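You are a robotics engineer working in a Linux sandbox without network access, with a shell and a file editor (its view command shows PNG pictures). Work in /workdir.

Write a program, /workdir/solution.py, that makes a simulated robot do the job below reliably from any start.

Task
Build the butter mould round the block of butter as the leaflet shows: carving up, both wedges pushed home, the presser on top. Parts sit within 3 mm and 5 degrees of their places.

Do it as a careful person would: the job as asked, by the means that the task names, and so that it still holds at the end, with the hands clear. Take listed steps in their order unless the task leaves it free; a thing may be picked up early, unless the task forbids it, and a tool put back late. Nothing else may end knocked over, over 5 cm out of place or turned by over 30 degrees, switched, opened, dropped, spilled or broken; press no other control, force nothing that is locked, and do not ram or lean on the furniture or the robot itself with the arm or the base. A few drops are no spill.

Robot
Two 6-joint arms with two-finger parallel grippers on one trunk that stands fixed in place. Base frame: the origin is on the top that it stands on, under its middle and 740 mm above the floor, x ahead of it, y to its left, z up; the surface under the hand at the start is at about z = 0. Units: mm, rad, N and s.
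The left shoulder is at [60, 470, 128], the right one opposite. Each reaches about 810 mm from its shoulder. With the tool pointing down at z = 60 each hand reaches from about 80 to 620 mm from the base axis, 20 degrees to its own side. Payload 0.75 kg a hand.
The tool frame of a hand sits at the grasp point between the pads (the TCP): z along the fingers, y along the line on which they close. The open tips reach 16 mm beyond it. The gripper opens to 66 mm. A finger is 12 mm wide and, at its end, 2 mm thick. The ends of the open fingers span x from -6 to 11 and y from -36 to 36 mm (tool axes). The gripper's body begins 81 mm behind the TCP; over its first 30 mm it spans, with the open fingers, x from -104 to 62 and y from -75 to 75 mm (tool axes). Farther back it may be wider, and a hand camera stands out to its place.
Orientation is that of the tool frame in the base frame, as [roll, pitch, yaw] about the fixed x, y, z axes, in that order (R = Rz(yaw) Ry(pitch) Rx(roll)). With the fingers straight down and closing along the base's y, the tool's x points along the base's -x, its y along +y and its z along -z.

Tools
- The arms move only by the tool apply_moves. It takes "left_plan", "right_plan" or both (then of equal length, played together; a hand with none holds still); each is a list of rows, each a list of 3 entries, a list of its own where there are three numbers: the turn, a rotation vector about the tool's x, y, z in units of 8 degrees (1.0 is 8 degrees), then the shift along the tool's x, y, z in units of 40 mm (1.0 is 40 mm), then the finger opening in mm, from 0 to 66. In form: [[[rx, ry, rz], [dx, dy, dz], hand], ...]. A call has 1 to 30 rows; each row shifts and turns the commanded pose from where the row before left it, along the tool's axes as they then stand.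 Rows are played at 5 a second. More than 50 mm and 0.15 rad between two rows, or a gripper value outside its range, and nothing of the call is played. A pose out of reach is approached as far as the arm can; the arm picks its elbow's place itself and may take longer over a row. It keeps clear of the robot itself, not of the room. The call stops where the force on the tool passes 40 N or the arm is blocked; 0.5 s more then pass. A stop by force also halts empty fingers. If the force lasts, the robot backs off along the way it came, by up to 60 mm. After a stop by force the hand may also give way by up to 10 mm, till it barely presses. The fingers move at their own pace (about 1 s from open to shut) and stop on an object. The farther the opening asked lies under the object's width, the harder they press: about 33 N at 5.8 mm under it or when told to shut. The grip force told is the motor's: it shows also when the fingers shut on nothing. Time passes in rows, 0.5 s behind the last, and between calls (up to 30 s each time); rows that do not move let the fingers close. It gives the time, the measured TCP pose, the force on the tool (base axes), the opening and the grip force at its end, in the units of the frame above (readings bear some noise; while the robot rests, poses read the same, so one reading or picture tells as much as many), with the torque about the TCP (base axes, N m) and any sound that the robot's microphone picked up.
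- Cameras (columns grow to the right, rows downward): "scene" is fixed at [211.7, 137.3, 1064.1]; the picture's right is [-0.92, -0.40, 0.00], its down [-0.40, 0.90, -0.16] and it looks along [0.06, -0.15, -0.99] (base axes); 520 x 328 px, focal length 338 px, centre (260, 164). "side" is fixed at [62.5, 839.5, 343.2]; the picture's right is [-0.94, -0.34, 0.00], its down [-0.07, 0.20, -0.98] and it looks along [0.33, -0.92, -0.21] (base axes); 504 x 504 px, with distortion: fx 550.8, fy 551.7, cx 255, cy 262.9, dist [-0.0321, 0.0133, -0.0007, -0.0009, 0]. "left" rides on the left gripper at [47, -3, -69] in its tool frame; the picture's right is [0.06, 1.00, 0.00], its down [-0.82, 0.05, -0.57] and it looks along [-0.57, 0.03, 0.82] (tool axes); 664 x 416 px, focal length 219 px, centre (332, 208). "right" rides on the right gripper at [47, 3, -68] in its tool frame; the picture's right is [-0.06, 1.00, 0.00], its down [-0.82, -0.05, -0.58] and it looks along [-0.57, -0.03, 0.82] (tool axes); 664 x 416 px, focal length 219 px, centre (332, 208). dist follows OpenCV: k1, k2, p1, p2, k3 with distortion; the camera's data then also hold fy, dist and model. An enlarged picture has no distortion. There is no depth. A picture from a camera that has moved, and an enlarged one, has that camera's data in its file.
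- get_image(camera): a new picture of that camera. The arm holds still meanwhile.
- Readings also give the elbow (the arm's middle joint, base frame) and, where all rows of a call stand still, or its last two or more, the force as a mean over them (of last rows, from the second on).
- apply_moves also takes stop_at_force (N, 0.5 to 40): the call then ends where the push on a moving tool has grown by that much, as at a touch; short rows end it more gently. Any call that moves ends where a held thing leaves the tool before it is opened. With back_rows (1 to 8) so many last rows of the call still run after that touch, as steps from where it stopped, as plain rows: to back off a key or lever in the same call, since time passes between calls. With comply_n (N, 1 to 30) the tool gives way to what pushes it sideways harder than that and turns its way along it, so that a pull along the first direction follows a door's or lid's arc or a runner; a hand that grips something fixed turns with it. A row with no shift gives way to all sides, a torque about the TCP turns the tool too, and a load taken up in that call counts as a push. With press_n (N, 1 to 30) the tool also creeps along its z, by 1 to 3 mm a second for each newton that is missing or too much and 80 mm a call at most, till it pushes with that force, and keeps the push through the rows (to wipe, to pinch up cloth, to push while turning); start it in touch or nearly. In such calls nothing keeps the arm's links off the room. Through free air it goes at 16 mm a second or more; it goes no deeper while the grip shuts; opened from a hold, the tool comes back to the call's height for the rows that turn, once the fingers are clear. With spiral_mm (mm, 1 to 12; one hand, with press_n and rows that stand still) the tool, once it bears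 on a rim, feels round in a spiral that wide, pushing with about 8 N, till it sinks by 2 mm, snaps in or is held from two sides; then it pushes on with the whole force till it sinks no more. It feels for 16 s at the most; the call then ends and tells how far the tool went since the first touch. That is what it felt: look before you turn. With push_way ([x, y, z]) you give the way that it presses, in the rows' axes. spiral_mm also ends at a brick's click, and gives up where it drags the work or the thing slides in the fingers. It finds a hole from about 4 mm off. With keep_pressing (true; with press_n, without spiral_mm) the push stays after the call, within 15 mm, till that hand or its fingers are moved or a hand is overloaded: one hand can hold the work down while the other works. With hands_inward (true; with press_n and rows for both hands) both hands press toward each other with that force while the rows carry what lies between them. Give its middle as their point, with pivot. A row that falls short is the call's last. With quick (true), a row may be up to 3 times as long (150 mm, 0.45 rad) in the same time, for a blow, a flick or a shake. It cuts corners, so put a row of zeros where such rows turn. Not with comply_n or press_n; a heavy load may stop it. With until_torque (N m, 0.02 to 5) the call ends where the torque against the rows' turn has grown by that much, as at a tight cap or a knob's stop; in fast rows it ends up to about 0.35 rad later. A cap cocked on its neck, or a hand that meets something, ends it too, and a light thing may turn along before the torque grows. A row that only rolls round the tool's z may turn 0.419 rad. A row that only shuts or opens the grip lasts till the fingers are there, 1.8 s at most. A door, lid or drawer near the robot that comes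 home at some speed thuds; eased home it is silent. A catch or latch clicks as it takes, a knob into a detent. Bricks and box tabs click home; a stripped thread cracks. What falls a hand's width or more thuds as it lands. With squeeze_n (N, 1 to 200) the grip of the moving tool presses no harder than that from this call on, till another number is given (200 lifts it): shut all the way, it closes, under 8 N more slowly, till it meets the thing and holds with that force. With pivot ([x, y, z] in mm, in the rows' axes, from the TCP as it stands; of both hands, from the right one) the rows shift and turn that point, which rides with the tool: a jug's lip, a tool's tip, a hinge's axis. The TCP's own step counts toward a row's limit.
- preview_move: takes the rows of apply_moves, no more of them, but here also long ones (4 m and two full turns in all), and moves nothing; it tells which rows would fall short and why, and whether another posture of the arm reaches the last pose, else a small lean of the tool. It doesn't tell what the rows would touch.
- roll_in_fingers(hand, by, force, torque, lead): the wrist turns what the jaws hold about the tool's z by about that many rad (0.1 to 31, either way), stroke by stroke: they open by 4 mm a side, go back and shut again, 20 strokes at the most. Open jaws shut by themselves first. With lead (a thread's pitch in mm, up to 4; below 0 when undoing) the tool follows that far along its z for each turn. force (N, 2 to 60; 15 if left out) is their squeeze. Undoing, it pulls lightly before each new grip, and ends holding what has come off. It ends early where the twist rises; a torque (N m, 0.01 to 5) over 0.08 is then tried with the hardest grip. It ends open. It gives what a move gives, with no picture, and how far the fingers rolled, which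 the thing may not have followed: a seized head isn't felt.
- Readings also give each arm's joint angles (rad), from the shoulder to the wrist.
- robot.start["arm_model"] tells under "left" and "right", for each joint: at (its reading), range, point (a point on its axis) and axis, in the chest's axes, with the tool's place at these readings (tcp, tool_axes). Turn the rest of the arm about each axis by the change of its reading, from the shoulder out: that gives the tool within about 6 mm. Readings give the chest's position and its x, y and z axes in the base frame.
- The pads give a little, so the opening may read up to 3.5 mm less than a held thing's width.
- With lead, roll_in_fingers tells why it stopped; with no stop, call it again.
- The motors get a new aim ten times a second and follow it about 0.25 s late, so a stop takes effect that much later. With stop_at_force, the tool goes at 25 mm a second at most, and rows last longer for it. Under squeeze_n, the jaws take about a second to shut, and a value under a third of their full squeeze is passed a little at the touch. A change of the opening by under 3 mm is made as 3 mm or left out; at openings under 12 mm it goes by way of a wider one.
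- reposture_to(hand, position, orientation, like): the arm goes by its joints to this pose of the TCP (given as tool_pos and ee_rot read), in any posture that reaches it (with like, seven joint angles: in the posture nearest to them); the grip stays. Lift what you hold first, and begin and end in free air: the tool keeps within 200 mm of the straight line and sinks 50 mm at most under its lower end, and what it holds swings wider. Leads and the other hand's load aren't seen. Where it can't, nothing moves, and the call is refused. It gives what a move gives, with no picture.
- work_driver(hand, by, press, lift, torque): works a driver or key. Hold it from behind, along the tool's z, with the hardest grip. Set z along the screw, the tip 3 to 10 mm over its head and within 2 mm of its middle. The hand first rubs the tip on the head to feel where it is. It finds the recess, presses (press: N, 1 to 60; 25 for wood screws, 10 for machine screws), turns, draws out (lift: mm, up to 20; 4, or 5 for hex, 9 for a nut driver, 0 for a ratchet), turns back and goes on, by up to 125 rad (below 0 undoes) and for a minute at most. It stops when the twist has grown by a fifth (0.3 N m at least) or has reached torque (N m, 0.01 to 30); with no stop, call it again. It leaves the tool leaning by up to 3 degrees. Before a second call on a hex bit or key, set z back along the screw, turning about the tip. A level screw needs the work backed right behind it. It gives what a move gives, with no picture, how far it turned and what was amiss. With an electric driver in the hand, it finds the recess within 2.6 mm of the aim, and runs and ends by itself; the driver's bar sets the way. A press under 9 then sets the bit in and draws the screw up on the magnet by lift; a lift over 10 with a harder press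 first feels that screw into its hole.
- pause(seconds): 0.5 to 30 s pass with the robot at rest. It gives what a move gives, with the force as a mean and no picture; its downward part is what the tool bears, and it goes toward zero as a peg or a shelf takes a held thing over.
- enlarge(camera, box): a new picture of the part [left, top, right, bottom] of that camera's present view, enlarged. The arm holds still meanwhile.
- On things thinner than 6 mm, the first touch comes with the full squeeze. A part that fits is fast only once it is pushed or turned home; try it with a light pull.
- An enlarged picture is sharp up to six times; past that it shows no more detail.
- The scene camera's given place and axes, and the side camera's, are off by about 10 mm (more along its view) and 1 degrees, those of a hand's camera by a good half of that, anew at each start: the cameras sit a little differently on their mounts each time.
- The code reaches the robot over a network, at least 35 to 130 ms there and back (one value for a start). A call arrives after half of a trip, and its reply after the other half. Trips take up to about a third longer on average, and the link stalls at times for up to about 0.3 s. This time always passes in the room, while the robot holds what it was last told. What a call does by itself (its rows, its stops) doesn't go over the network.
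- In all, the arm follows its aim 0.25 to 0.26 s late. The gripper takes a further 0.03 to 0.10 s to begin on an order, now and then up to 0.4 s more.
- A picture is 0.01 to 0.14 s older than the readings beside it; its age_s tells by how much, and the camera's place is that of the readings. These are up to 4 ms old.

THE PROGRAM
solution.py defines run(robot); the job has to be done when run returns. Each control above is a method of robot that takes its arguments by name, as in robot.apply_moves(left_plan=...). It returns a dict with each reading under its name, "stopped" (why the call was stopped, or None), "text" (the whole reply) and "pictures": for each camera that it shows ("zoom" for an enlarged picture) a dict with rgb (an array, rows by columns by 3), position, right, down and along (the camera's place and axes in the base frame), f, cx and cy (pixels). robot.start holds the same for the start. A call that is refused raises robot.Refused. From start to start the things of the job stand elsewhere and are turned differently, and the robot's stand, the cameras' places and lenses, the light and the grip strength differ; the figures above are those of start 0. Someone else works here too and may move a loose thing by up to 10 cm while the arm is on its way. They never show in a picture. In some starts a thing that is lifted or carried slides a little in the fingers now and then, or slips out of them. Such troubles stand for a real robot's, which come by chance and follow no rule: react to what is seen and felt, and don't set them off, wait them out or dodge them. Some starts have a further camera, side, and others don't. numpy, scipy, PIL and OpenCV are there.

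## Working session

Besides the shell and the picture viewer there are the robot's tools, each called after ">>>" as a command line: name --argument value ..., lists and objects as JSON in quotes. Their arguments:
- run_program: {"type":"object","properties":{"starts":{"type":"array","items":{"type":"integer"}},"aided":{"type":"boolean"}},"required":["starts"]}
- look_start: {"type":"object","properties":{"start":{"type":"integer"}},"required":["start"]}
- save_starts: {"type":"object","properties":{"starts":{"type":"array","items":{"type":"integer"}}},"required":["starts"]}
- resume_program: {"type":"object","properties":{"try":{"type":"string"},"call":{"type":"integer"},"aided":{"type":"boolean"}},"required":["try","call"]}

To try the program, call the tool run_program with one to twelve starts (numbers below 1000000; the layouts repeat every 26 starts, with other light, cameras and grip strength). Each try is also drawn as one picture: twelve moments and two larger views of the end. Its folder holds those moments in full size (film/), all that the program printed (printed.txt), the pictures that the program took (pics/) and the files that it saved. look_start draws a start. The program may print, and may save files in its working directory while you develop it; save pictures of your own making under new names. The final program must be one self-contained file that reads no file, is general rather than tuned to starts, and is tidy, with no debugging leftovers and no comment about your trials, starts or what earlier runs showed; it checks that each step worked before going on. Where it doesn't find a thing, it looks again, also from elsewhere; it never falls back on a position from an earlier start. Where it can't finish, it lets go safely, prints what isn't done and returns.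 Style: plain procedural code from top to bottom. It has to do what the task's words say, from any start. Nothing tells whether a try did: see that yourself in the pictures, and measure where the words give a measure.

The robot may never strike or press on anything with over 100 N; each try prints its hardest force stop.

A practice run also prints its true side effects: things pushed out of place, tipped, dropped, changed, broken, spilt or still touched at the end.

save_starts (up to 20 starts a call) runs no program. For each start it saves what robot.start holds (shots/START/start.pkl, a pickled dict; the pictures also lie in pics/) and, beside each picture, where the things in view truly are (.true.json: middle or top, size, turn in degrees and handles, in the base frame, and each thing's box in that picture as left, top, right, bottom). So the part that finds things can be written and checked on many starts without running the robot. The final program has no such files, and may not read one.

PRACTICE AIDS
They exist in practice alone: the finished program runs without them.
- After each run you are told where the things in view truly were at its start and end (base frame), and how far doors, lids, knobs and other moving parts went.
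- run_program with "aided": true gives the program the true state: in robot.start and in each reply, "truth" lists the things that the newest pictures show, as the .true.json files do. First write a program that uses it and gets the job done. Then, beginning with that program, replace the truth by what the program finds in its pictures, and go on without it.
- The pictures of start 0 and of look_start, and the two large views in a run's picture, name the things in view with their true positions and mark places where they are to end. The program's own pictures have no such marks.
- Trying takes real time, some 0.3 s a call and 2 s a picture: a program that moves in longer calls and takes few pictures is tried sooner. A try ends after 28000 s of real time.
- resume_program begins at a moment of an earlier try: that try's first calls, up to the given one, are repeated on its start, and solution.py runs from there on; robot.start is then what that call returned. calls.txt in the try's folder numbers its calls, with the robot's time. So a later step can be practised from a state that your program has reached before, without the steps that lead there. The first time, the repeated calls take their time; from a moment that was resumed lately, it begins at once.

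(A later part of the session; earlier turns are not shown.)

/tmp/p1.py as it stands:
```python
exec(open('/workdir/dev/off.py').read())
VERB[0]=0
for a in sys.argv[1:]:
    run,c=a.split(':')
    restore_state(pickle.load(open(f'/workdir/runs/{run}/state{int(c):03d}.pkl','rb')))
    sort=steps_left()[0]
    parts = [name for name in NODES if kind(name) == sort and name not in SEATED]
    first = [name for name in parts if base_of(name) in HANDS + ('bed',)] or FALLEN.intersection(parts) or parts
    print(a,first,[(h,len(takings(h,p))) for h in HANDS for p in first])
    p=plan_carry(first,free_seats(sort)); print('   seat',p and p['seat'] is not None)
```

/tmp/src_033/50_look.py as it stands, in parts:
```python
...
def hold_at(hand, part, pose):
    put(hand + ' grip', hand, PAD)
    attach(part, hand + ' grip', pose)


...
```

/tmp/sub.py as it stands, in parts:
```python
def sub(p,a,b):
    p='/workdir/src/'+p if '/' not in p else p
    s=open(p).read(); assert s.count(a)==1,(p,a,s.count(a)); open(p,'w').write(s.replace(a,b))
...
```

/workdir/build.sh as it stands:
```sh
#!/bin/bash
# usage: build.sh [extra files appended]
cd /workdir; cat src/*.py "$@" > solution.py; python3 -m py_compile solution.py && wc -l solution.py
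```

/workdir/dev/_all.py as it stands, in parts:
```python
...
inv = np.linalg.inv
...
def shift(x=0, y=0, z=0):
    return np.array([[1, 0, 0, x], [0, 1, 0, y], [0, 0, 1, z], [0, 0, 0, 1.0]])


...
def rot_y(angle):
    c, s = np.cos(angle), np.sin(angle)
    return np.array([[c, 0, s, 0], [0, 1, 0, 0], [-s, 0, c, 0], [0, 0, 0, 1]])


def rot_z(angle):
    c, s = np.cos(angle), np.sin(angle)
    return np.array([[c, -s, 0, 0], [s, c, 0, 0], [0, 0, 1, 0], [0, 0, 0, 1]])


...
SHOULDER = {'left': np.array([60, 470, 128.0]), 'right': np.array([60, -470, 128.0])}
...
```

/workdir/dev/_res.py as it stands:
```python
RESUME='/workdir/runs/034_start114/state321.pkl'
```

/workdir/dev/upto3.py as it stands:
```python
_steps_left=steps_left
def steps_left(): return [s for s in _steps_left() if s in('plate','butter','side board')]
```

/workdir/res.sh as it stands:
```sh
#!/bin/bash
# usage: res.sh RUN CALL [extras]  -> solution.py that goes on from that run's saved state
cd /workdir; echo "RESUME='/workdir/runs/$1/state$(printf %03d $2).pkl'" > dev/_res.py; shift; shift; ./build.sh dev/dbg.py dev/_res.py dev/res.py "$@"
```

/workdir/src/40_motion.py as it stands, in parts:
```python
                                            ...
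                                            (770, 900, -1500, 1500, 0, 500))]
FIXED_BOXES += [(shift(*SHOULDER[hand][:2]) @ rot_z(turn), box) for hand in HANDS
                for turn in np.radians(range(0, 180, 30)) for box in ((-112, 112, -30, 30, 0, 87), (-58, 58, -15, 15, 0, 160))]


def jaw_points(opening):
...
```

```bash
cd /workdir; ls runs/034_start116/state*.pkl | xargs -n1 basename | sort -V | tr '\n' ' '; grep -n -E "Trouble|LOSTAT" runs/034_start116/log.txt | sed -n 1,14p | cut -c1-150
```

```text
state028.pkl state042.pkl state095.pkl state133.pkl state148.pkl state203.pkl state205.pkl state215.pkl state216.pkl state226.pkl state227.pkl state237.pkl state265.pkl state315.pkl state348.pkl state399.pkl state462.pkl state477.pkl state534.pkl state591.pkl state607.pkl state845.pkl state1079.pkl state1281.pkl state1517.pkl state1751.pkl state1915.pkl state2152.pkl state2387.pkl state2515.pkl state2751.pkl 7:Trouble: the plate slipped out of the left hand
8:LOSTAT plate [388.5 66.9 74.2|-0.6 0.2 -22.3] from [161.7 271.6 0.0|0.0 -0.0 -145.7]
31:Trouble: the butter slipped out of the left hand
32:LOSTAT butter [335.3 501.0 182.1|-3.9 -3.9 -144.6] from [254.4 545.7 0.7|-3.5 -1.8 -74.5]
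38:Trouble: no clear way for the left hand
42:Trouble: no clear way for the left hand
46:Trouble: no clear way for the left hand
52:LOSTAT butter [189.4 246.4 26.4|-67.3 -72.4 76.3] from [164.9 550.9 27.4|-71.3 64.2 -65.1]
60:LOSTAT butter [141.4 198.5 14.4|-33.5 -18.3 56.4] from [161.3 243.7 27.5|-74.5 60.0 -59.9]
92:Trouble: the side board slipped out of the left hand
93:LOSTAT side board 2 [374.8 35.0 115.5|0.5 0.4 157.4] from [480.4 358.3 8.0|-0.0 0.0 -89.6]
123:Trouble: the side board slipped out of the left hand
124:LOSTAT side board 1 [377.3 35.3 117.3|-0.1 0.6 157.6] from [427.4 358.0 8.0|-0.3 0.4 -89.5]
138:Trouble: cannot find the side board
```

```bash
cd /workdir; ./res.sh 034_start116 607 dev/upto3.py; sed -n '605,609p' runs/034_start116/calls.txt
```

```text
2199 solution.py
605 909.4 s apply_moves
606 913.8 s apply_moves
607 918.0 s apply_moves
608 918.8 s apply_moves
609 920.8 s apply_moves
```

>>> resume_program --try "034_start116" --call 607 --aided true

```text
start 116: the program ran to its end; ended at 2007 s after 714 calls; force stops 0; side effects: none; picture: runs/036_start116/film.png
truly, at the start (base frame, mm): butter mould bed middle [392.0, 65.0, 32.0], turned 158.0 degrees; carved wheat plate middle [163.0, 267.0, 8.0], turned -145.0 degrees; block of cold butter middle [251.0, 543.0, 27.0], turned 106.0 degrees; grooved side board middle [428.0, 356.0, 61.0], turned -89.0 degrees; grooved side board middle [480.0, 357.0, 61.0], turned -89.0 degrees; end board middle [425.0, -125.0, 48.0], turned -7.0 degrees; end board middle [476.0, -131.0, 48.0], turned -7.0 degrees; wedge middle [484.0, -250.0, 57.0], turned -56.0 degrees; tie bar middle [183.0, 5.0, 8.0], turned -159.0 degrees; wedge middle [519.0, -302.0, 57.0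], turned -56.0 degrees; tie bar middle [104.0, -233.0, 8.0], turned -19.0 degrees; presser middle [290.0, -136.0, 30.0], turned -150.0 degrees; short drying block middle [451.0, -128.0, 12.0], turned -97.0 degrees; wedge block middle [501.0, -276.0, 18.0], turned -56.0 degrees; leaflet middle [653.0, 86.0, 133.0], turned -92.0 degrees; long drying block middle [454.0, 357.0, 12.0], turned -89.0 degrees
truly, at the end (base frame, mm): butter mould bed middle [393.0, 64.0, 32.0], turned 158.0 degrees; carved wheat plate middle [393.0, 63.0, 26.0], turned -22.0 degrees; block of cold butter middle [393.0, 64.0, 55.0], turned 158.0 degrees; grooved side board middle [406.0, 97.0, 65.0], turned -22.0 degrees; grooved side board middle [379.0, 30.0, 65.0], turned 158.0 degrees; end board middle [425.0, -125.0, 48.0], turned -7.0 degrees; end board middle [476.0, -131.0, 48.0], turned -7.0 degrees; wedge middle [484.0, -250.0, 57.0], turned -56.0 degrees; tie bar middle [183.0, 5.0, 8.0], turned -159.0 degrees; wedge middle [519.0, -302.0, 57.0], turned -56.0 degrees; tie bar middle [104.0, -233.0, 8.0], turned -19.0 degrees; presser middle [290.0, -136.0, 30.0], turned -150.0 degrees; butter slab middle [291.0, 453.0, 3.0], turned -87.0 degrees; long drying block middle [454.0, 357.0, 12.0], turned -89.0 degrees
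c766 Trouble: neither hand can take the side board
c957 Trouble: cannot find the side board
c1097 Trouble: the left hand cannot reach that far
c1151 Trouble: neither hand can take the side board
c1226 Trouble: the right hand cannot reach that far
c1321 Done []
real 1069 s, cpu 217 s seated 4 looks 545
```

```bash
cd /workdir; grep -E "PLAN|LOCATE|Trouble|ROUTE" runs/036_start116/log.txt | cut -c1-200 | sed 's/TRUTH \[40[0-9].*TRUTH/TRUTH/' | head -50
```

```text
LOCATE c636 side board 1 0.53 3 [608.7 145.5  47.5] yaw 176 tilt 91 z 0..95 5s TRUTH [588.0, 165.0, 77.0] -3.0 90 [0.0, 155.0] TRUTH [406.0, 98.0, 65.0] -22.0 0 [12.0, 117.0]
LOCATE c658 side board 1 0.78 4 [584.5 165.8  77.2] yaw -3 tilt 90 z 0..154 5s TRUTH [588.0, 165.0, 77.0] -3.0 90 [0.0, 155.0] TRUTH [406.0, 98.0, 65.0] -22.0 0 [12.0, 117.0]
PLAN c694 butter left 0.2 at[-0. -0. 33.] z[ 0. -0. -1.] x[ 1.  0. -0.] 8s
PLAN c721 side board 2 left 0.8 at[ 0.  0. 72.] z[-0.2  0.  -1. ] x[-1.   0.   0.2] 8s
PLAN c766 none for {'side board 1'} 2s
Trouble: neither hand can take the side board
LOCATE c794 side board 1 0.58 3 [609.9 167.   24.4] yaw -1 tilt 82 z 1..45 4s TRUTH [588.0, 165.0, 77.0] -3.0 90 [0.0, 155.0] TRUTH [380.0, 31.0, 65.0] 158.0 0 [12.0, 117.0]
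LOCATE c816 side board 1 0.53 4 [614.9 161.8  29.8] yaw -5 tilt 93 z 4..56 5s TRUTH [588.0, 165.0, 77.0] -3.0 90 [0.0, 155.0] TRUTH [380.0, 31.0, 65.0] 158.0 0 [12.0, 117.0]
LOCATE c831 side board 1 0.64 3 [606.7 164.9  52.6] yaw 176 tilt 89 z 0..105 4s TRUTH [588.0, 165.0, 77.0] -3.0 90 [0.0, 155.0] TRUTH [380.0, 31.0, 65.0] 158.0 0 [12.0, 117.0]
LOCATE c853 side board 1 0.54 4 [603.4 165.5  59. ] yaw -4 tilt 89 z 0..118 4s TRUTH [588.0, 165.0, 77.0] -3.0 90 [0.0, 155.0] TRUTH [380.0, 31.0, 65.0] 158.0 0 [12.0, 117.0]
LOCATE c868 side board 1 0.70 3 [614.2 159.1  22.4] yaw -7 tilt 87 z 0..44 4s TRUTH [588.0, 165.0, 77.0] -3.0 90 [0.0, 155.0] TRUTH [380.0, 31.0, 65.0] 158.0 0 [12.0, 117.0]
LOCATE c890 side board 1 0.50 4 [615.1 162.4  28.6] yaw -5 tilt 92 z 4..54 5s TRUTH [588.0, 165.0, 77.0] -3.0 90 [0.0, 155.0] TRUTH [380.0, 31.0, 65.0] 158.0 0 [12.0, 117.0]
LOCATE c905 side board 1 0.54 3 [613.7 156.2  17.6] yaw -7 tilt 89 z 2..33 4s TRUTH [588.0, 165.0, 77.0] -3.0 90 [0.0, 155.0] TRUTH [380.0, 31.0, 65.0] 158.0 0 [12.0, 117.0]
LOCATE c927 side board 1 0.52 4 [609.7 142.7  44.8] yaw 177 tilt 91 z 0..90 5s TRUTH [588.0, 165.0, 77.0] -3.0 90 [0.0, 155.0] TRUTH [380.0, 31.0, 65.0] 158.0 0 [12.0, 117.0]
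LOCATE c942 side board 1 0.35 3 [614.5 163.3  30. ] yaw -7 tilt 79 z 0..57 5s TRUTH [588.0, 165.0, 77.0] -3.0 90 [0.0, 155.0] TRUTH [380.0, 31.0, 65.0] 158.0 0 [12.0, 117.0]
LOCATE c957 side board 1 0.39 3 [596.8 192.9  12.5] yaw -106 tilt 88 z 3..21 5s TRUTH [588.0, 165.0, 77.0] -3.0 90 [0.0, 155.0] TRUTH [380.0, 31.0, 65.0] 158.0 0 [12.0, 117.0]
Trouble: cannot find the side board
LOCATE c984 side board 1 0.58 3 [611.2 168.6  33. ] yaw 1 tilt 79 z 0..62 5s TRUTH [588.0, 165.0, 77.0] -3.0 90 [0.0, 155.0] TRUTH [380.0, 31.0, 65.0] 158.0 0 [12.0, 117.0]
LOCATE c1006 side board 1 0.49 4 [614.5 162.7  31. ] yaw -4 tilt 90 z 4..58 5s TRUTH [588.0, 165.0, 77.0] -3.0 90 [0.0, 155.0] TRUTH [380.0, 31.0, 65.0] 158.0 0 [12.0, 117.0]
LOCATE c1021 side board 1 0.59 3 [614.6 169.5  13.2] yaw 179 tilt 87 z 5..21 4s TRUTH [588.0, 165.0, 77.0] -3.0 90 [0.0, 155.0] TRUTH [380.0, 31.0, 65.0] 158.0 0 [12.0, 117.0]
LOCATE c1043 side board 1 0.39 4 [616.9 163.3  12.2] yaw -4 tilt 91 z 5..19 5s TRUTH [588.0, 165.0, 77.0] -3.0 90 [0.0, 155.0] TRUTH [380.0, 31.0, 65.0] 158.0 0 [12.0, 117.0]
LOCATE c1058 side board 1 0.53 3 [611.6 165.4  48.2] yaw 176 tilt 85 z 0..95 5s TRUTH [588.0, 165.0, 77.0] -3.0 90 [0.0, 155.0] TRUTH [380.0, 31.0, 65.0] 158.0 0 [12.0, 117.0]
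LOCATE c1080 side board 1 0.59 4 [605.2 164.3  58. ] yaw -4 tilt 88 z 0..115 5s TRUTH [588.0, 165.0, 77.0] -3.0 90 [0.0, 155.0] TRUTH [380.0, 31.0, 65.0] 158.0 0 [12.0, 117.0]
PLAN c1086 side board 1 right 8.0 at[22.  0. 72.] z[-0.6 -0.  -0.8] x[ 0.8  0.  -0.6] FROM at[-80.  -0.  95.] z[-0.  1. -0.] x[-0. -0. -1.] [200.0 -90.0 110.0|-54.6 49.6 -134.7] 5s
Trouble: the left hand cannot reach that far
LOCATE c1123 side board 1 0.70 3 [597.5 144.5  63.5] yaw 176 tilt 91 z 0..127 4s TRUTH [588.0, 165.0, 77.0] -3.0 90 [0.0, 155.0] TRUTH [380.0, 31.0, 65.0] 158.0 0 [12.0, 117.0]
LOCATE c1145 side board 1 0.58 4 [593.9 144.9  69.1] yaw 177 tilt 91 z 0..139 5s TRUTH [588.0, 165.0, 77.0] -3.0 90 [0.0, 155.0] TRUTH [380.0, 31.0, 65.0] 158.0 0 [12.0, 117.0]
PLAN c1151 none for {'side board 1'} 1s
Trouble: neither hand can take the side board
LOCATE c1178 side board 1 0.68 3 [596.3 145.7  65. ] yaw 177 tilt 91 z 0..130 5s TRUTH [588.0, 165.0, 77.0] -3.0 90 [0.0, 155.0] TRUTH [380.0, 31.0, 65.0] 158.0 0 [12.0, 117.0]
LOCATE c1200 side board 1 0.62 4 [601.5 164.4  60.3] yaw -4 tilt 89 z 0..120 5s TRUTH [588.0, 165.0, 77.0] -3.0 90 [0.0, 155.0] TRUTH [380.0, 31.0, 65.0] 158.0 0 [12.0, 117.0]
PLAN c1206 side board 1 right 8.3 at[22.  0. 72.] z[-0.6 -0.  -0.8] x[ 0.8  0.  -0.6] FROM at[-79.  -1.  95.] z[-0.  1. -0.] x[0. 0. 1.] [200.0 -90.0 110.0|-60.0 30.9 -108.5] 6s
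PLAN c1223 side board 1 right 3.6 at[22.  0. 72.] z[-0.6  0.  -0.8] x[-0.8  0.   0.6] FROM at[-80.   0.  96.] z[ 0.3  0.9 -0.3] x[0.1 0.3 1. ] [200.0 -90.0 110.0|-57.6 26.1 -81.7] 4s
Trouble: the right hand cannot reach that far
PLAN c1243 side board 1 right 3.5 at[22.  0. 72.] z[-0.6 -0.  -0.8] x[ 0.8  0.  -0.6] FROM at[-83.   1.  97.] z[ 0.1 -0.  -1. ] x[ 0.9 -0.3  0.1] [200.0 0.0 110.0|-17.8 -11.1 -118.9] 3s
PLAN c1262 side board 1 left 3.5 at[-22.   0.  72.] z[ 0.3 -0.  -0.9] x[0.9 0.  0.3] FROM at[20. -0. 72.] z[-0.6 -0.  -0.8] x[ 0.8  0.  -0.6] [200.0 0.0 110.0|-0.0 -0.0 -120.0] 1s
```

```bash
cd /workdir; awk 'length>120{print FILENAME":"FNR": "$0}' src/*.py; python3 -m pyflakes --version 2>/dev/null; python3 -m pycodestyle --version 2>/dev/null
```

```text
src/40_motion.py:201:                 for turn in np.radians(range(0, 180, 30)) for box in ((-112, 112, -30, 30, 0, 87), (-58, 58, -15, 15, 0, 160))]
src/50_look.py:127:         hold_at(hand, part, pad @ rot_y(np.radians(swing)) @ inv(pad) @ pin @ rot_z(np.radians(roll)) @ inv(pin) @ start)
src/60_survey.py:12:     (0.7, -0.25, 1.35), (0.3, -0.6, 1.8), (0.3, 0.15, 0.95), (1.1, -0.25, 1.35), (-0.4, -0.25, 1.35), (0.8, 0.15, 0.95))]
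```

```bash
cd /workdir; cat > /tmp/e1.py <<'EOF'
exec(open('/tmp/sub.py').read())
sub('40_motion.py','''FIXED_BOXES += [(shift(*SHOULDER[hand][:2]) @ rot_z(turn), box) for hand in HANDS
                for turn in np.radians(range(0, 180, 30)) for box in ((-112, 112, -30, 30, 0, 87), (-58, 58, -15, 15, 0, 160))]
''','''FIXED_BOXES += [(shift(*SHOULDER[hand][:2]) @ rot_z(turn), box)
                for hand in HANDS for turn in np.radians(range(0, 180, 30))
                for box in ((-112, 112, -30, 30, 0, 87), (-58, 58, -15, 15, 0, 160))]
''')
sub('50_look.py','''        hold_at(hand, part, pad @ rot_y(np.radians(swing)) @ inv(pad) @ pin @ rot_z(np.radians(roll)) @ inv(pin) @ start)
''','''        rolled = pin @ rot_z(np.radians(roll)) @ inv(pin) @ start
        hold_at(hand, part, pad @ rot_y(np.radians(swing)) @ inv(pad) @ rolled)
''')
sub('60_survey.py','''    (0.7, -0.25, 1.35), (0.3, -0.6, 1.8), (0.3, 0.15, 0.95), (1.1, -0.25, 1.35), (-0.4, -0.25, 1.35), (0.8, 0.15, 0.95))]
''','''    (0.7, -0.25, 1.35), (0.3, -0.6, 1.8), (0.3, 0.15, 0.95),
    (1.1, -0.25, 1.35), (-0.4, -0.25, 1.35), (0.8, 0.15, 0.95))]
''')
EOF
python3 /tmp/e1.py; ./build.sh dev/dbg.py; rm -rf /tmp/src_036; cp -r src /tmp/src_036; mkdir -p /workdir/bak; rm -rf bak/src_036; cp -r src bak/src_036; cp /tmp/sub.py /tmp/loc.py /tmp/t2.py /tmp/p1.py bak/
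```

```text
2189 solution.py
```

>>> run_program --starts '[182,183,184,185,186,187,188,189,190,191,192,194]' --aided true

```text
start 182: the program ran to its end; ended at 838 s after 524 calls; force stops 0; side effects: none; picture: runs/037_start182/film.png
truly, at the start (base frame, mm): butter mould bed middle [389.0, -16.0, 32.0], turned -59.0 degrees; carved wheat plate middle [198.0, 61.0, 8.0], turned -96.0 degrees; block of cold butter middle [175.0, 280.0, 28.0], turned -65.0 degrees; grooved side board middle [407.0, 301.0, 61.0], turned -89.0 degrees; grooved side board middle [459.0, 302.0, 61.0], turned -89.0 degrees; end board middle [432.0, -210.0, 48.0], turned -5.0 degrees; end board middle [484.0, -214.0, 48.0], turned -5.0 degrees; wedge middle [285.0, -218.0, 57.0], turned -55.0 degrees; tie bar middle [201.0, -389.0, 8.0], turned 84.0 degrees; wedge middle [320.0, -269.0, 57.0], turned -55.0 degrees; tie bar middle [123.0, -236.0, 8.0], turned 18.0 degrees; presser middle [225.0, -98.0, 30.0], turned 84.0 degrees; wedge block middle [303.0, -243.0, 18.0], turned -55.0 degrees; long drying block middle [433.0, 302.0, 12.0], turned -89.0 degrees; butter slab middle [208.0, 283.0, 3.0], turned -91.0 degrees; short drying block middle [458.0, -212.0, 12.0], turned -95.0 degrees
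truly, at the end (base frame, mm): butter mould bed middle [388.0, -17.0, 32.0], turned -59.0 degrees; carved wheat plate middle [388.0, -16.0, 26.0], turned -60.0 degrees; block of cold butter middle [386.0, -18.0, 55.0], turned -57.0 degrees; grooved side board middle [391.0, -403.0, 53.0], turned -138.0 degrees; grooved side board middle [419.0, 2.0, 65.0], turned -59.0 degrees; end board middle [432.0, -210.0, 48.0], turned -5.0 degrees; end board middle [484.0, -214.0, 48.0], turned -5.0 degrees; wedge middle [285.0, -218.0, 57.0], turned -55.0 degrees; tie bar middle [201.0, -389.0, 8.0], turned 84.0 degrees; wedge middle [320.0, -269.0, 57.0], turned -55.0 degrees; tie bar middle [123.0, -236.0, 8.0], turned 18.0 degrees; presser middle [225.0, -98.0, 30.0], turned 84.0 degrees; butter slab middle [208.0, 283.0, 3.0], turned -91.0 degrees; wedge block middle [303.0, -243.0, 18.0], turned -55.0 degrees; long drying block middle [431.0, 302.0, 12.0], turned -89.0 degrees
c374 Trouble: no clear way for the left hand
c524 Not done: side board, end board, wedge, tie bar, presser
real 871 s, cpu 81 s seated 3 looks 80

start 183: the program ran to its end; ended at 970 s after 689 calls; force stops 0; side effects: none; picture: runs/037_start183/film.png
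truly, at the start (base frame, mm): butter mould bed middle [364.0, 99.0, 32.0], turned 127.0 degrees; carved wheat plate middle [205.0, 294.0, 8.0], turned -8.0 degrees; block of cold butter middle [216.0, 529.0, 28.0], turned -80.0 degrees; grooved side board middle [384.0, 419.0, 61.0], turned -110.0 degrees; grooved side board middle [433.0, 401.0, 61.0], turned -110.0 degrees; end board middle [333.0, -139.0, 48.0], turned 5.0 degrees; end board middle [385.0, -135.0, 48.0], turned 5.0 degrees; wedge middle [476.0, -253.0, 57.0], turned -100.0 degrees; tie bar middle [212.0, -306.0, 8.0], turned 33.0 degrees; wedge middle [465.0, -314.0, 57.0], turned -100.0 degrees; tie bar middle [136.0, -64.0, 8.0], turned 154.0 degrees; presser middle [128.0, 171.0, 30.0], turned -101.0 degrees; short drying block middle [359.0, -137.0, 12.0], turned -85.0 degrees; wedge block middle [470.0, -284.0, 18.0], turned -100.0 degrees; long drying block middle [409.0, 410.0, 12.0], turned -110.0 degrees; leaflet middle [610.0, 28.0, 133.0], turned -87.0 degrees
truly, at the end (base frame, mm): butter mould bed middle [365.0, 100.0, 32.0], turned 127.0 degrees; carved wheat plate middle [366.0, 100.0, 26.0], turned -53.0 degrees; block of cold butter middle [365.0, 100.0, 55.0], turned 126.0 degrees; grooved side board middle [394.0, 121.0, 65.0], turned -53.0 degrees; grooved side board middle [337.0, 79.0, 65.0], turned 127.0 degrees; end board middle [326.0, 153.0, 58.0], turned 127.0 degrees; end board middle [405.0, 47.0, 58.0], turned -53.0 degrees; wedge middle [327.0, 72.0, 67.0], turned -53.0 degrees; tie bar middle [414.0, 35.0, 105.0], turned 127.0 degrees; wedge middle [403.0, 130.0, 67.0], turned -53.0 degrees; tie bar middle [318.0, 164.0, 105.0], turned 126.0 degrees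; presser middle [366.0, 100.0, 107.0], turned 127.0 degrees; butter slab middle [217.0, 459.0, 3.0], turned -92.0 degrees; long drying block middle [405.0, 411.0, 12.0], turned -110.0 degrees; wedge block middle [467.0, -288.0, 18.0], turned -99.0 degrees
c689 Done: the mould is built.
real 1061 s, cpu 98 s seated 11 looks 106

start 184: the program ran to its end; ended at 858 s after 574 calls; force stops 0; side effects: none; picture: runs/037_start184/film.png
truly, at the start (base frame, mm): butter mould bed middle [316.0, -48.0, 32.0], turned -88.0 degrees; carved wheat plate middle [126.0, 22.0, 8.0], turned -72.0 degrees; block of cold butter middle [249.0, 391.0, 28.0], turned 46.0 degrees; grooved side board middle [380.0, 234.0, 61.0], turned -93.0 degrees; grooved side board middle [432.0, 231.0, 61.0], turned -93.0 degrees; end board middle [325.0, -252.0, 48.0], turned -9.0 degrees; end board middle [377.0, -260.0, 48.0], turned -9.0 degrees; wedge middle [363.0, -420.0, 57.0], turned -106.0 degrees; tie bar middle [456.0, -358.0, 8.0], turned -28.0 degrees; wedge middle [346.0, -479.0, 57.0], turned -106.0 degrees; tie bar middle [182.0, -379.0, 8.0], turned -178.0 degrees; presser middle [171.0, -216.0, 30.0], turned -95.0 degrees; short drying block middle [351.0, -256.0, 12.0], turned -99.0 degrees; leaflet middle [579.0, -34.0, 133.0], turned -92.0 degrees; wedge block middle [354.0, -450.0, 18.0], turned -106.0 degrees; long drying block middle [406.0, 232.0, 12.0], turned -93.0 degrees
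truly, at the end (base frame, mm): butter mould bed middle [316.0, -48.0, 32.0], turned -88.0 degrees; carved wheat plate middle [317.0, -48.0, 26.0], turned 92.0 degrees; block of cold butter middle [316.0, -48.0, 55.0], turned -87.0 degrees; grooved side board middle [352.0, -46.0, 65.0], turned -87.0 degrees; grooved side board middle [281.0, -49.0, 65.0], turned 93.0 degrees; end board middle [314.0, 17.0, 58.0], turned 93.0 degrees; end board middle [320.0, -113.0, 58.0], turned 93.0 degrees; wedge middle [364.0, -45.0, 67.0], turned 92.0 degrees; tie bar middle [320.0, -127.0, 105.0], turned -88.0 degrees; wedge middle [269.0, -50.0, 67.0], turned 93.0 degrees; tie bar middle [314.0, 34.0, 105.0], turned -87.0 degrees; presser middle [317.0, -48.0, 107.0], turned 92.0 degrees; wedge block middle [352.0, -449.0, 18.0], turned -106.0 degrees; butter slab middle [268.0, 354.0, 3.0], turned -82.0 degrees; short drying block middle [351.0, -257.0, 12.0], turned -99.0 degrees; long drying block middle [404.0, 233.0, 12.0], turned -93.0 degrees
c574 Done: the mould is built.
real 933 s, cpu 94 s seated 11 looks 92

start 185: the program ran to its end; ended at 1147 s after 762 calls; force stops 0; side effects: none; picture: runs/037_start185/film.png
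truly, at the start (base frame, mm): butter mould bed middle [394.0, -76.0, 32.0], turned 172.0 degrees; carved wheat plate middle [143.0, -14.0, 8.0], turned 118.0 degrees; block of cold butter middle [182.0, 284.0, 28.0], turned -130.0 degrees; grooved side board middle [416.0, 227.0, 61.0], turned -63.0 degrees; grooved side board middle [463.0, 251.0, 61.0], turned -63.0 degrees; end board middle [329.0, -229.0, 48.0], turned -18.0 degrees; end board middle [378.0, -245.0, 48.0], turned -18.0 degrees; wedge middle [480.0, -391.0, 57.0], turned -105.0 degrees; tie bar middle [192.0, -206.0, 8.0], turned 150.0 degrees; wedge middle [463.0, -451.0, 57.0], turned -105.0 degrees; tie bar middle [189.0, -341.0, 8.0], turned -83.0 degrees; presser middle [336.0, -454.0, 30.0], turned 168.0 degrees; wedge block middle [471.0, -421.0, 18.0], turned -105.0 degrees; short drying block middle [353.0, -237.0, 12.0], turned -108.0 degrees; long drying block middle [439.0, 239.0, 12.0], turned -63.0 degrees; leaflet middle [654.0, -30.0, 133.0], turned -93.0 degrees
truly, at the end (base frame, mm): butter mould bed middle [394.0, -75.0, 32.0], turned 172.0 degrees; carved wheat plate middle [395.0, -75.0, 26.0], turned -8.0 degrees; block of cold butter middle [396.0, -74.0, 55.0], turned 172.0 degrees; grooved side board middle [389.0, -111.0, 65.0], turned 172.0 degrees; grooved side board middle [399.0, -40.0, 65.0], turned -8.0 degrees; end board middle [330.0, -66.0, 58.0], turned -8.0 degrees; end board middle [459.0, -84.0, 58.0], turned -8.0 degrees; wedge middle [387.0, -123.0, 67.0], turned 172.0 degrees; tie bar middle [315.0, -63.0, 105.0], turned 172.0 degrees; wedge middle [402.0, -28.0, 67.0], turned -8.0 degrees; tie bar middle [474.0, -87.0, 105.0], turned 172.0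 degrees; presser middle [393.0, -74.0, 107.0], turned 172.0 degrees; butter slab middle [211.0, 287.0, 3.0], turned -108.0 degrees; wedge block middle [468.0, -421.0, 18.0], turned -106.0 degrees; short drying block middle [350.0, -239.0, 12.0], turned -108.0 degrees
c448 Trouble: the right hand met something
c505 Trouble: the wedge does not sit right
c762 Done: the mould is built.
real 1235 s, cpu 125 s seated 11 looks 115

start 186: the program ran to its end; ended at 933 s after 631 calls; force stops 0; side effects: none; picture: runs/037_start186/film.png
truly, at the start (base frame, mm): butter mould bed middle [220.0, -32.0, 32.0], turned -172.0 degrees; carved wheat plate middle [224.0, 122.0, 8.0], turned 175.0 degrees; block of cold butter middle [252.0, 345.0, 28.0], turned -174.0 degrees; grooved side board middle [389.0, 289.0, 61.0], turned -101.0 degrees; grooved side board middle [440.0, 279.0, 61.0], turned -101.0 degrees; end board middle [284.0, -243.0, 48.0], turned 3.0 degrees; end board middle [336.0, -240.0, 48.0], turned 3.0 degrees; wedge middle [443.0, -268.0, 57.0], turned -62.0 degrees; tie bar middle [348.0, -400.0, 8.0], turned 172.0 degrees; wedge middle [472.0, -322.0, 57.0], turned -62.0 degrees; tie bar middle [226.0, -372.0, 8.0], turned 57.0 degrees; presser middle [446.0, -91.0, 30.0], turned 40.0 degrees; short drying block middle [310.0, -241.0, 12.0], turned -87.0 degrees; wedge block middle [458.0, -295.0, 18.0], turned -62.0 degrees; long drying block middle [415.0, 284.0, 12.0], turned -101.0 degrees; butter slab middle [283.0, 326.0, 3.0], turned -84.0 degrees
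truly, at the end (base frame, mm): butter mould bed middle [220.0, -32.0, 32.0], turned -172.0 degrees; carved wheat plate middle [220.0, -32.0, 26.0], turned 8.0 degrees; block of cold butter middle [221.0, -30.0, 55.0], turned -172.0 degrees; grooved side board middle [226.0, -67.0, 65.0], turned -172.0 degrees; grooved side board middle [216.0, 4.0, 65.0], turned 8.0 degrees; end board middle [285.0, -22.0, 58.0], turned -172.0 degrees; end board middle [156.0, -41.0, 58.0], turned -172.0 degrees; wedge middle [228.0, -79.0, 67.0], turned -172.0 degrees; tie bar middle [142.0, -43.0, 105.0], turned -172.0 degrees; wedge middle [214.0, 16.0, 67.0], turned -172.0 degrees; tie bar middle [301.0, -21.0, 105.0], turned 8.0 degrees; presser middle [219.0, -33.0, 107.0], turned 8.0 degrees; butter slab middle [283.0, 326.0, 3.0], turned -84.0 degrees; short drying block middle [308.0, -242.0, 12.0], turned -87.0 degrees; long drying block middle [414.0, 285.0, 12.0], turned -101.0 degrees; wedge block middle [456.0, -296.0, 18.0], turned -63.0 degrees
c631 Done: the mould is built.
real 1018 s, cpu 107 s seated 11 looks 100

start 187: the program ran to its end; ended at 1013 s after 690 calls; force stops 0; side effects: none; picture: runs/037_start187/film.png
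truly, at the start (base frame, mm): butter mould bed middle [257.0, 56.0, 32.0], turned -78.0 degrees; carved wheat plate middle [240.0, 285.0, 8.0], turned 49.0 degrees; block of cold butter middle [226.0, 490.0, 28.0], turned -132.0 degrees; grooved side board middle [409.0, 255.0, 61.0], turned -79.0 degrees; grooved side board middle [460.0, 264.0, 61.0], turned -79.0 degrees; end board middle [378.0, -137.0, 48.0], turned 10.0 degrees; end board middle [429.0, -128.0, 48.0], turned 10.0 degrees; wedge middle [401.0, -235.0, 57.0], turned -88.0 degrees; tie bar middle [573.0, -169.0, 8.0], turned -88.0 degrees; wedge middle [403.0, -297.0, 57.0], turned -88.0 degrees; tie bar middle [149.0, -132.0, 8.0], turned -17.0 degrees; presser middle [283.0, -308.0, 30.0], turned 97.0 degrees; long drying block middle [434.0, 259.0, 12.0], turned -79.0 degrees; wedge block middle [402.0, -266.0, 18.0], turned -88.0 degrees; leaflet middle [615.0, 161.0, 133.0], turned -90.0 degrees; short drying block middle [403.0, -132.0, 12.0], turned -80.0 degrees
truly, at the end (base frame, mm): butter mould bed middle [257.0, 56.0, 32.0], turned -78.0 degrees; carved wheat plate middle [257.0, 56.0, 26.0], turned -78.0 degrees; block of cold butter middle [258.0, 56.0, 55.0], turned 102.0 degrees; grooved side board middle [222.0, 49.0, 65.0], turned 102.0 degrees; grooved side board middle [292.0, 64.0, 65.0], turned -78.0 degrees; end board middle [244.0, 120.0, 58.0], turned -78.0 degrees; end board middle [270.0, -8.0, 58.0], turned 102.0 degrees; wedge middle [210.0, 46.0, 67.0], turned 102.0 degrees; tie bar middle [273.0, -22.0, 105.0], turned -79.0 degrees; wedge middle [304.0, 67.0, 67.0], turned 102.0 degrees; tie bar middle [241.0, 136.0, 105.0], turned -78.0 degrees; presser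 middle [257.0, 57.0, 107.0], turned -78.0 degrees; butter slab middle [271.0, 470.0, 3.0], turned -100.0 degrees; wedge block middle [401.0, -267.0, 18.0], turned -88.0 degrees; long drying block middle [433.0, 260.0, 12.0], turned -79.0 degrees
c87 Trouble: the left hand met something
c138 Trouble: the left hand met something
c690 Done: the mould is built.
real 1065 s, cpu 112 s seated 11 looks 94

start 188: the program ran to its end; ended at 927 s after 597 calls; force stops 0; side effects: none; picture: runs/037_start188/film.png
truly, at the start (base frame, mm): butter mould bed middle [169.0, -33.0, 32.0], turned -99.0 degrees; carved wheat plate middle [247.0, 159.0, 8.0], turned -91.0 degrees; block of cold butter middle [238.0, 418.0, 26.0], turned -165.0 degrees; grooved side board middle [443.0, 289.0, 61.0], turned -85.0 degrees; grooved side board middle [494.0, 293.0, 61.0], turned -85.0 degrees; end board middle [354.0, -181.0, 48.0], turned 22.0 degrees; end board middle [402.0, -161.0, 48.0], turned 22.0 degrees; wedge middle [365.0, -327.0, 57.0], turned -102.0 degrees; tie bar middle [429.0, -491.0, 8.0], turned 48.0 degrees; wedge middle [352.0, -387.0, 57.0], turned -102.0 degrees; tie bar middle [324.0, -502.0, 8.0], turned 39.0 degrees; presser middle [229.0, -271.0, 30.0], turned 66.0 degrees; short drying block middle [378.0, -171.0, 12.0], turned -68.0 degrees; wedge block middle [358.0, -357.0, 18.0], turned -102.0 degrees; long drying block middle [469.0, 291.0, 12.0], turned -85.0 degrees; leaflet middle [651.0, -36.0, 133.0], turned -89.0 degrees
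truly, at the end (base frame, mm): butter mould bed middle [169.0, -34.0, 32.0], turned -100.0 degrees; carved wheat plate middle [169.0, -34.0, 26.0], turned 80.0 degrees; block of cold butter middle [169.0, -33.0, 55.0], turned -100.0 degrees; grooved side board middle [204.0, -39.0, 65.0], turned -100.0 degrees; grooved side board middle [133.0, -27.0, 65.0], turned 80.0 degrees; end board middle [179.0, 30.0, 58.0], turned 80.0 degrees; end board middle [158.0, -98.0, 58.0], turned 80.0 degrees; wedge middle [216.0, -41.0, 67.0], turned 80.0 degrees; tie bar middle [156.0, -112.0, 105.0], turned 80.0 degrees; wedge middle [122.0, -25.0, 67.0], turned 80.0 degrees; tie bar middle [182.0, 47.0, 105.0], turned -100.0 degrees; presser middle [169.0, -34.0, 107.0], turned 80.0 degrees; butter slab middle [312.0, 377.0, 3.0], turned -93.0 degrees; wedge block middle [355.0, -359.0, 18.0], turned -103.0 degrees; long drying block middle [465.0, 291.0, 12.0], turned -85.0 degrees
c597 Done: the mould is built.
real 1053 s, cpu 120 s seated 11 looks 97

start 189: the program ran to its end; ended at 845 s after 549 calls; force stops 0; side effects: none; picture: runs/037_start189/film.png
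truly, at the start (base frame, mm): butter mould bed middle [365.0, -117.0, 32.0], turned 142.0 degrees; carved wheat plate middle [135.0, 73.0, 8.0], turned 28.0 degrees; block of cold butter middle [187.0, 318.0, 28.0], turned 58.0 degrees; grooved side board middle [376.0, 234.0, 61.0], turned -107.0 degrees; grooved side board middle [426.0, 219.0, 61.0], turned -107.0 degrees; end board middle [426.0, -329.0, 48.0], turned 15.0 degrees; end board middle [476.0, -316.0, 48.0], turned 15.0 degrees; wedge middle [420.0, -436.0, 57.0], turned -75.0 degrees; tie bar middle [185.0, -267.0, 8.0], turned 140.0 degrees; wedge middle [436.0, -496.0, 57.0], turned -75.0 degrees; tie bar middle [494.0, -595.0, 8.0], turned 108.0 degrees; presser middle [216.0, -537.0, 30.0], turned 47.0 degrees; long drying block middle [401.0, 226.0, 12.0], turned -107.0 degrees; short drying block middle [451.0, -322.0, 12.0], turned -75.0 degrees; wedge block middle [428.0, -466.0, 18.0], turned -75.0 degrees; butter slab middle [232.0, 302.0, 3.0], turned -113.0 degrees
truly, at the end (base frame, mm): butter mould bed middle [365.0, -117.0, 32.0], turned 142.0 degrees; carved wheat plate middle [366.0, -118.0, 26.0], turned 142.0 degrees; block of cold butter middle [364.0, -118.0, 55.0], turned -38.0 degrees; grooved side board middle [387.0, -89.0, 65.0], turned -38.0 degrees; grooved side board middle [343.0, -145.0, 65.0], turned 142.0 degrees; end board middle [416.0, -157.0, 58.0], turned -38.0 degrees; end board middle [314.0, -77.0, 58.0], turned -38.0 degrees; wedge middle [395.0, -79.0, 67.0], turned -38.0 degrees; tie bar middle [301.0, -67.0, 105.0], turned 142.0 degrees; wedge middle [335.0, -154.0, 67.0], turned -38.0 degrees; tie bar middle [428.0, -167.0, 105.0], turned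 142.0 degrees; presser middle [365.0, -117.0, 107.0], turned 143.0 degrees; butter slab middle [232.0, 302.0, 3.0], turned -113.0 degrees; wedge block middle [425.0, -466.0, 18.0], turned -76.0 degrees; short drying block middle [450.0, -323.0, 12.0], turned -75.0 degrees; long drying block middle [400.0, 227.0, 12.0], turned -107.0 degrees
c34 Trouble: the plate is not where it was
c549 Done: the mould is built.
real 891 s, cpu 86 s seated 11 looks 89

start 190: the program ran to its end; ended at 1019 s after 693 calls; force stops 0; side effects: none; picture: runs/037_start190/film.png
truly, at the start (base frame, mm): butter mould bed middle [352.0, 12.0, 32.0], turned 90.0 degrees; carved wheat plate middle [280.0, 217.0, 8.0], turned -79.0 degrees; block of cold butter middle [297.0, 485.0, 28.0], turned -42.0 degrees; grooved side board middle [389.0, 265.0, 61.0], turned -79.0 degrees; grooved side board middle [440.0, 275.0, 61.0], turned -79.0 degrees; end board middle [351.0, -170.0, 48.0], turned -3.0 degrees; end board middle [403.0, -172.0, 48.0], turned -3.0 degrees; wedge middle [348.0, -342.0, 57.0], turned -123.0 degrees; tie bar middle [199.0, 72.0, 8.0], turned -25.0 degrees; wedge middle [315.0, -394.0, 57.0], turned -123.0 degrees; tie bar middle [464.0, -241.0, 8.0], turned -17.0 degrees; presser middle [117.0, -103.0, 30.0], turned 30.0 degrees; long drying block middle [414.0, 270.0, 12.0], turned -79.0 degrees; short drying block middle [377.0, -171.0, 12.0], turned -93.0 degrees; wedge block middle [332.0, -368.0, 18.0], turned -123.0 degrees; leaflet middle [647.0, -84.0, 133.0], turned -88.0 degrees
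truly, at the end (base frame, mm): butter mould bed middle [354.0, 11.0, 32.0], turned 90.0 degrees; carved wheat plate middle [353.0, 12.0, 26.0], turned -90.0 degrees; block of cold butter middle [352.0, 12.0, 55.0], turned -89.0 degrees; grooved side board middle [318.0, 12.0, 65.0], turned 90.0 degrees; grooved side board middle [389.0, 12.0, 65.0], turned -90.0 degrees; end board middle [354.0, -54.0, 58.0], turned 90.0 degrees; end board middle [354.0, 77.0, 58.0], turned 90.0 degrees; wedge middle [402.0, 11.0, 67.0], turned -90.0 degrees; tie bar middle [353.0, 93.0, 105.0], turned -90.0 degrees; wedge middle [306.0, 12.0, 67.0], turned -90.0 degrees; tie bar middle [354.0, -68.0, 105.0], turned -90.0 degrees; presser middle [353.0, 12.0, 107.0], turned -90.0 degrees; butter slab middle [262.0, 451.0, 3.0], turned -118.0 degrees; wedge block middle [327.0, -369.0, 18.0], turned -122.0 degrees; long drying block middle [413.0, 270.0, 12.0], turned -80.0 degrees
c693 Done: the mould is built.
real 1093 s, cpu 106 s seated 11 looks 107

start 191: the program ran to its end; ended at 999 s after 691 calls; force stops 0; side effects: none; picture: runs/037_start191/film.png
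truly, at the start (base frame, mm): butter mould bed middle [387.0, -50.0, 32.0], turned -1.0 degrees; carved wheat plate middle [150.0, 98.0, 8.0], turned -144.0 degrees; block of cold butter middle [208.0, 402.0, 26.0], turned 101.0 degrees; grooved side board middle [415.0, 191.0, 61.0], turned -98.0 degrees; grooved side board middle [466.0, 184.0, 61.0], turned -98.0 degrees; end board middle [497.0, -188.0, 48.0], turned -26.0 degrees; end board middle [544.0, -210.0, 48.0], turned -26.0 degrees; wedge middle [436.0, -326.0, 57.0], turned -91.0 degrees; tie bar middle [102.0, -298.0, 8.0], turned 88.0 degrees; wedge middle [435.0, -388.0, 57.0], turned -91.0 degrees; tie bar middle [258.0, -204.0, 8.0], turned 154.0 degrees; presser middle [348.0, -205.0, 30.0], turned -78.0 degrees; wedge block middle [436.0, -357.0, 18.0], turned -91.0 degrees; long drying block middle [440.0, 188.0, 12.0], turned -98.0 degrees; leaflet middle [616.0, 107.0, 133.0], turned -91.0 degrees; butter slab middle [167.0, 309.0, 3.0], turned -96.0 degrees
truly, at the end (base frame, mm): butter mould bed middle [388.0, -49.0, 32.0], turned -1.0 degrees; carved wheat plate middle [388.0, -50.0, 26.0], turned -1.0 degrees; block of cold butter middle [390.0, -51.0, 55.0], turned -1.0 degrees; grooved side board middle [387.0, -85.0, 65.0], turned 179.0 degrees; grooved side board middle [388.0, -14.0, 65.0], turned -1.0 degrees; end board middle [453.0, -50.0, 58.0], turned -1.0 degrees; end board middle [322.0, -48.0, 58.0], turned -1.0 degrees; wedge middle [386.0, -97.0, 67.0], turned -1.0 degrees; tie bar middle [307.0, -49.0, 105.0], turned 179.0 degrees; wedge middle [388.0, -2.0, 67.0], turned -1.0 degrees; tie bar middle [468.0, -51.0, 105.0], turned 180.0 degrees; presser middle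 [387.0, -48.0, 107.0], turned -1.0 degrees; butter slab middle [167.0, 309.0, 3.0], turned -96.0 degrees; wedge block middle [435.0, -359.0, 18.0], turned -91.0 degrees
c691 Done: the mould is built.
real 1071 s, cpu 98 s seated 11 looks 106

start 192: the program ran to its end; ended at 847 s after 571 calls; force stops 0; side effects: none; picture: runs/037_start192/film.png
truly, at the start (base frame, mm): butter mould bed middle [269.0, 44.0, 32.0], turned -7.0 degrees; carved wheat plate middle [263.0, 202.0, 8.0], turned -21.0 degrees; block of cold butter middle [237.0, 424.0, 28.0], turned -87.0 degrees; grooved side board middle [427.0, 263.0, 61.0], turned -83.0 degrees; grooved side board middle [478.0, 269.0, 61.0], turned -83.0 degrees; end board middle [441.0, -112.0, 48.0], turned -23.0 degrees; end board middle [489.0, -132.0, 48.0], turned -23.0 degrees; wedge middle [341.0, -217.0, 57.0], turned -93.0 degrees; tie bar middle [103.0, -186.0, 8.0], turned -67.0 degrees; wedge middle [338.0, -279.0, 57.0], turned -93.0 degrees; tie bar middle [191.0, -335.0, 8.0], turned -92.0 degrees; presser middle [231.0, -86.0, 30.0], turned 9.0 degrees; wedge block middle [339.0, -248.0, 18.0], turned -93.0 degrees; short drying block middle [465.0, -122.0, 12.0], turned -113.0 degrees; long drying block middle [452.0, 266.0, 12.0], turned -83.0 degrees; leaflet middle [644.0, 39.0, 133.0], turned -88.0 degrees
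truly, at the end (base frame, mm): butter mould bed middle [269.0, 44.0, 32.0], turned -7.0 degrees; carved wheat plate middle [270.0, 44.0, 26.0], turned -7.0 degrees; block of cold butter middle [269.0, 44.0, 55.0], turned 173.0 degrees; grooved side board middle [273.0, 80.0, 65.0], turned -7.0 degrees; grooved side board middle [265.0, 9.0, 65.0], turned 173.0 degrees; end board middle [333.0, 37.0, 58.0], turned -7.0 degrees; end board middle [204.0, 52.0, 58.0], turned -6.0 degrees; wedge middle [275.0, 92.0, 67.0], turned 173.0 degrees; tie bar middle [349.0, 34.0, 105.0], turned -7.0 degrees; wedge middle [263.0, -3.0, 67.0], turned -7.0 degrees; tie bar middle [189.0, 54.0, 105.0], turned 174.0 degrees; presser middle [268.0, 43.0, 107.0], turned -7.0 degrees; butter slab middle [271.0, 417.0, 3.0], turned -68.0 degrees; wedge block middle [337.0, -249.0, 18.0], turned -93.0 degrees; long drying block middle [451.0, 266.0, 12.0], turned -83.0 degrees
c571 Done: the mould is built.
real 893 s, cpu 90 s seated 11 looks 90

start 194: the program ran to its end; ended at 436 s after 299 calls; force stops 0; side effects: none; picture: runs/037_start194/film.png
truly, at the start (base frame, mm): butter mould bed middle [392.0, 65.0, 32.0], turned 158.0 degrees; carved wheat plate middle [163.0, 267.0, 8.0], turned -145.0 degrees; block of cold butter middle [251.0, 543.0, 27.0], turned 106.0 degrees; grooved side board middle [429.0, 356.0, 61.0], turned -89.0 degrees; grooved side board middle [481.0, 357.0, 61.0], turned -89.0 degrees; end board middle [425.0, -125.0, 48.0], turned -7.0 degrees; end board middle [476.0, -132.0, 48.0], turned -7.0 degrees; wedge middle [484.0, -251.0, 57.0], turned -56.0 degrees; tie bar middle [183.0, 5.0, 8.0], turned -159.0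 degrees; wedge middle [519.0, -302.0, 57.0], turned -56.0 degrees; tie bar middle [104.0, -233.0, 8.0], turned -19.0 degrees; presser middle [290.0, -136.0, 30.0], turned -150.0 degrees; short drying block middle [450.0, -128.0, 12.0], turned -97.0 degrees; long drying block middle [455.0, 356.0, 12.0], turned -89.0 degrees; wedge block middle [501.0, -276.0, 18.0], turned -56.0 degrees; leaflet middle [653.0, 86.0, 133.0], turned -92.0 degrees
truly, at the end (base frame, mm): butter mould bed middle [415.0, 33.0, 32.0], turned 157.0 degrees; carved wheat plate middle [415.0, 33.0, 26.0], turned -23.0 degrees; block of cold butter middle [414.0, 34.0, 55.0], turned -23.0 degrees; grooved side board middle [400.0, 0.0, 65.0], turned 157.0 degrees; grooved side board middle [429.0, 66.0, 65.0], turned -23.0 degrees; end board middle [237.0, -404.0, 40.0], turned 23.0 degrees; end board middle [475.0, -132.0, 48.0], turned -7.0 degrees; wedge middle [484.0, -251.0, 57.0], turned -56.0 degrees; tie bar middle [183.0, 5.0, 8.0], turned -159.0 degrees; wedge middle [519.0, -302.0, 57.0], turned -56.0 degrees; tie bar middle [104.0, -233.0, 8.0], turned -19.0 degrees; presser middle [290.0, -136.0, 30.0], turned -150.0 degrees; butter slab middle [291.0, 453.0, 3.0], turned -87.0 degrees; long drying block middle [453.0, 357.0, 12.0], turned -89.0 degrees
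c278 Trouble: the right hand met something
c278 Trouble: the right hand cannot reach that far
c278 Trouble: the right hand cannot reach that far
c278 Trouble: the right hand cannot reach that far
c278 Trouble: the right hand cannot reach that far
c278 Trouble: the right hand cannot reach that far
c278 Trouble: the right hand cannot reach that far
c278 Trouble: the right hand cannot reach that far
c278 Trouble: the right hand cannot reach that far
c278 Trouble: the right hand cannot reach that far
c278 Trouble: the right hand cannot reach that far
c278 Trouble: the right hand cannot reach that far
c278 Trouble: the right hand cannot reach that far
c278 Trouble: the right hand cannot reach that far
c299 Not done: end board, wedge, tie bar, presser
real 491 s, cpu 38 s seated 4 looks 39
```

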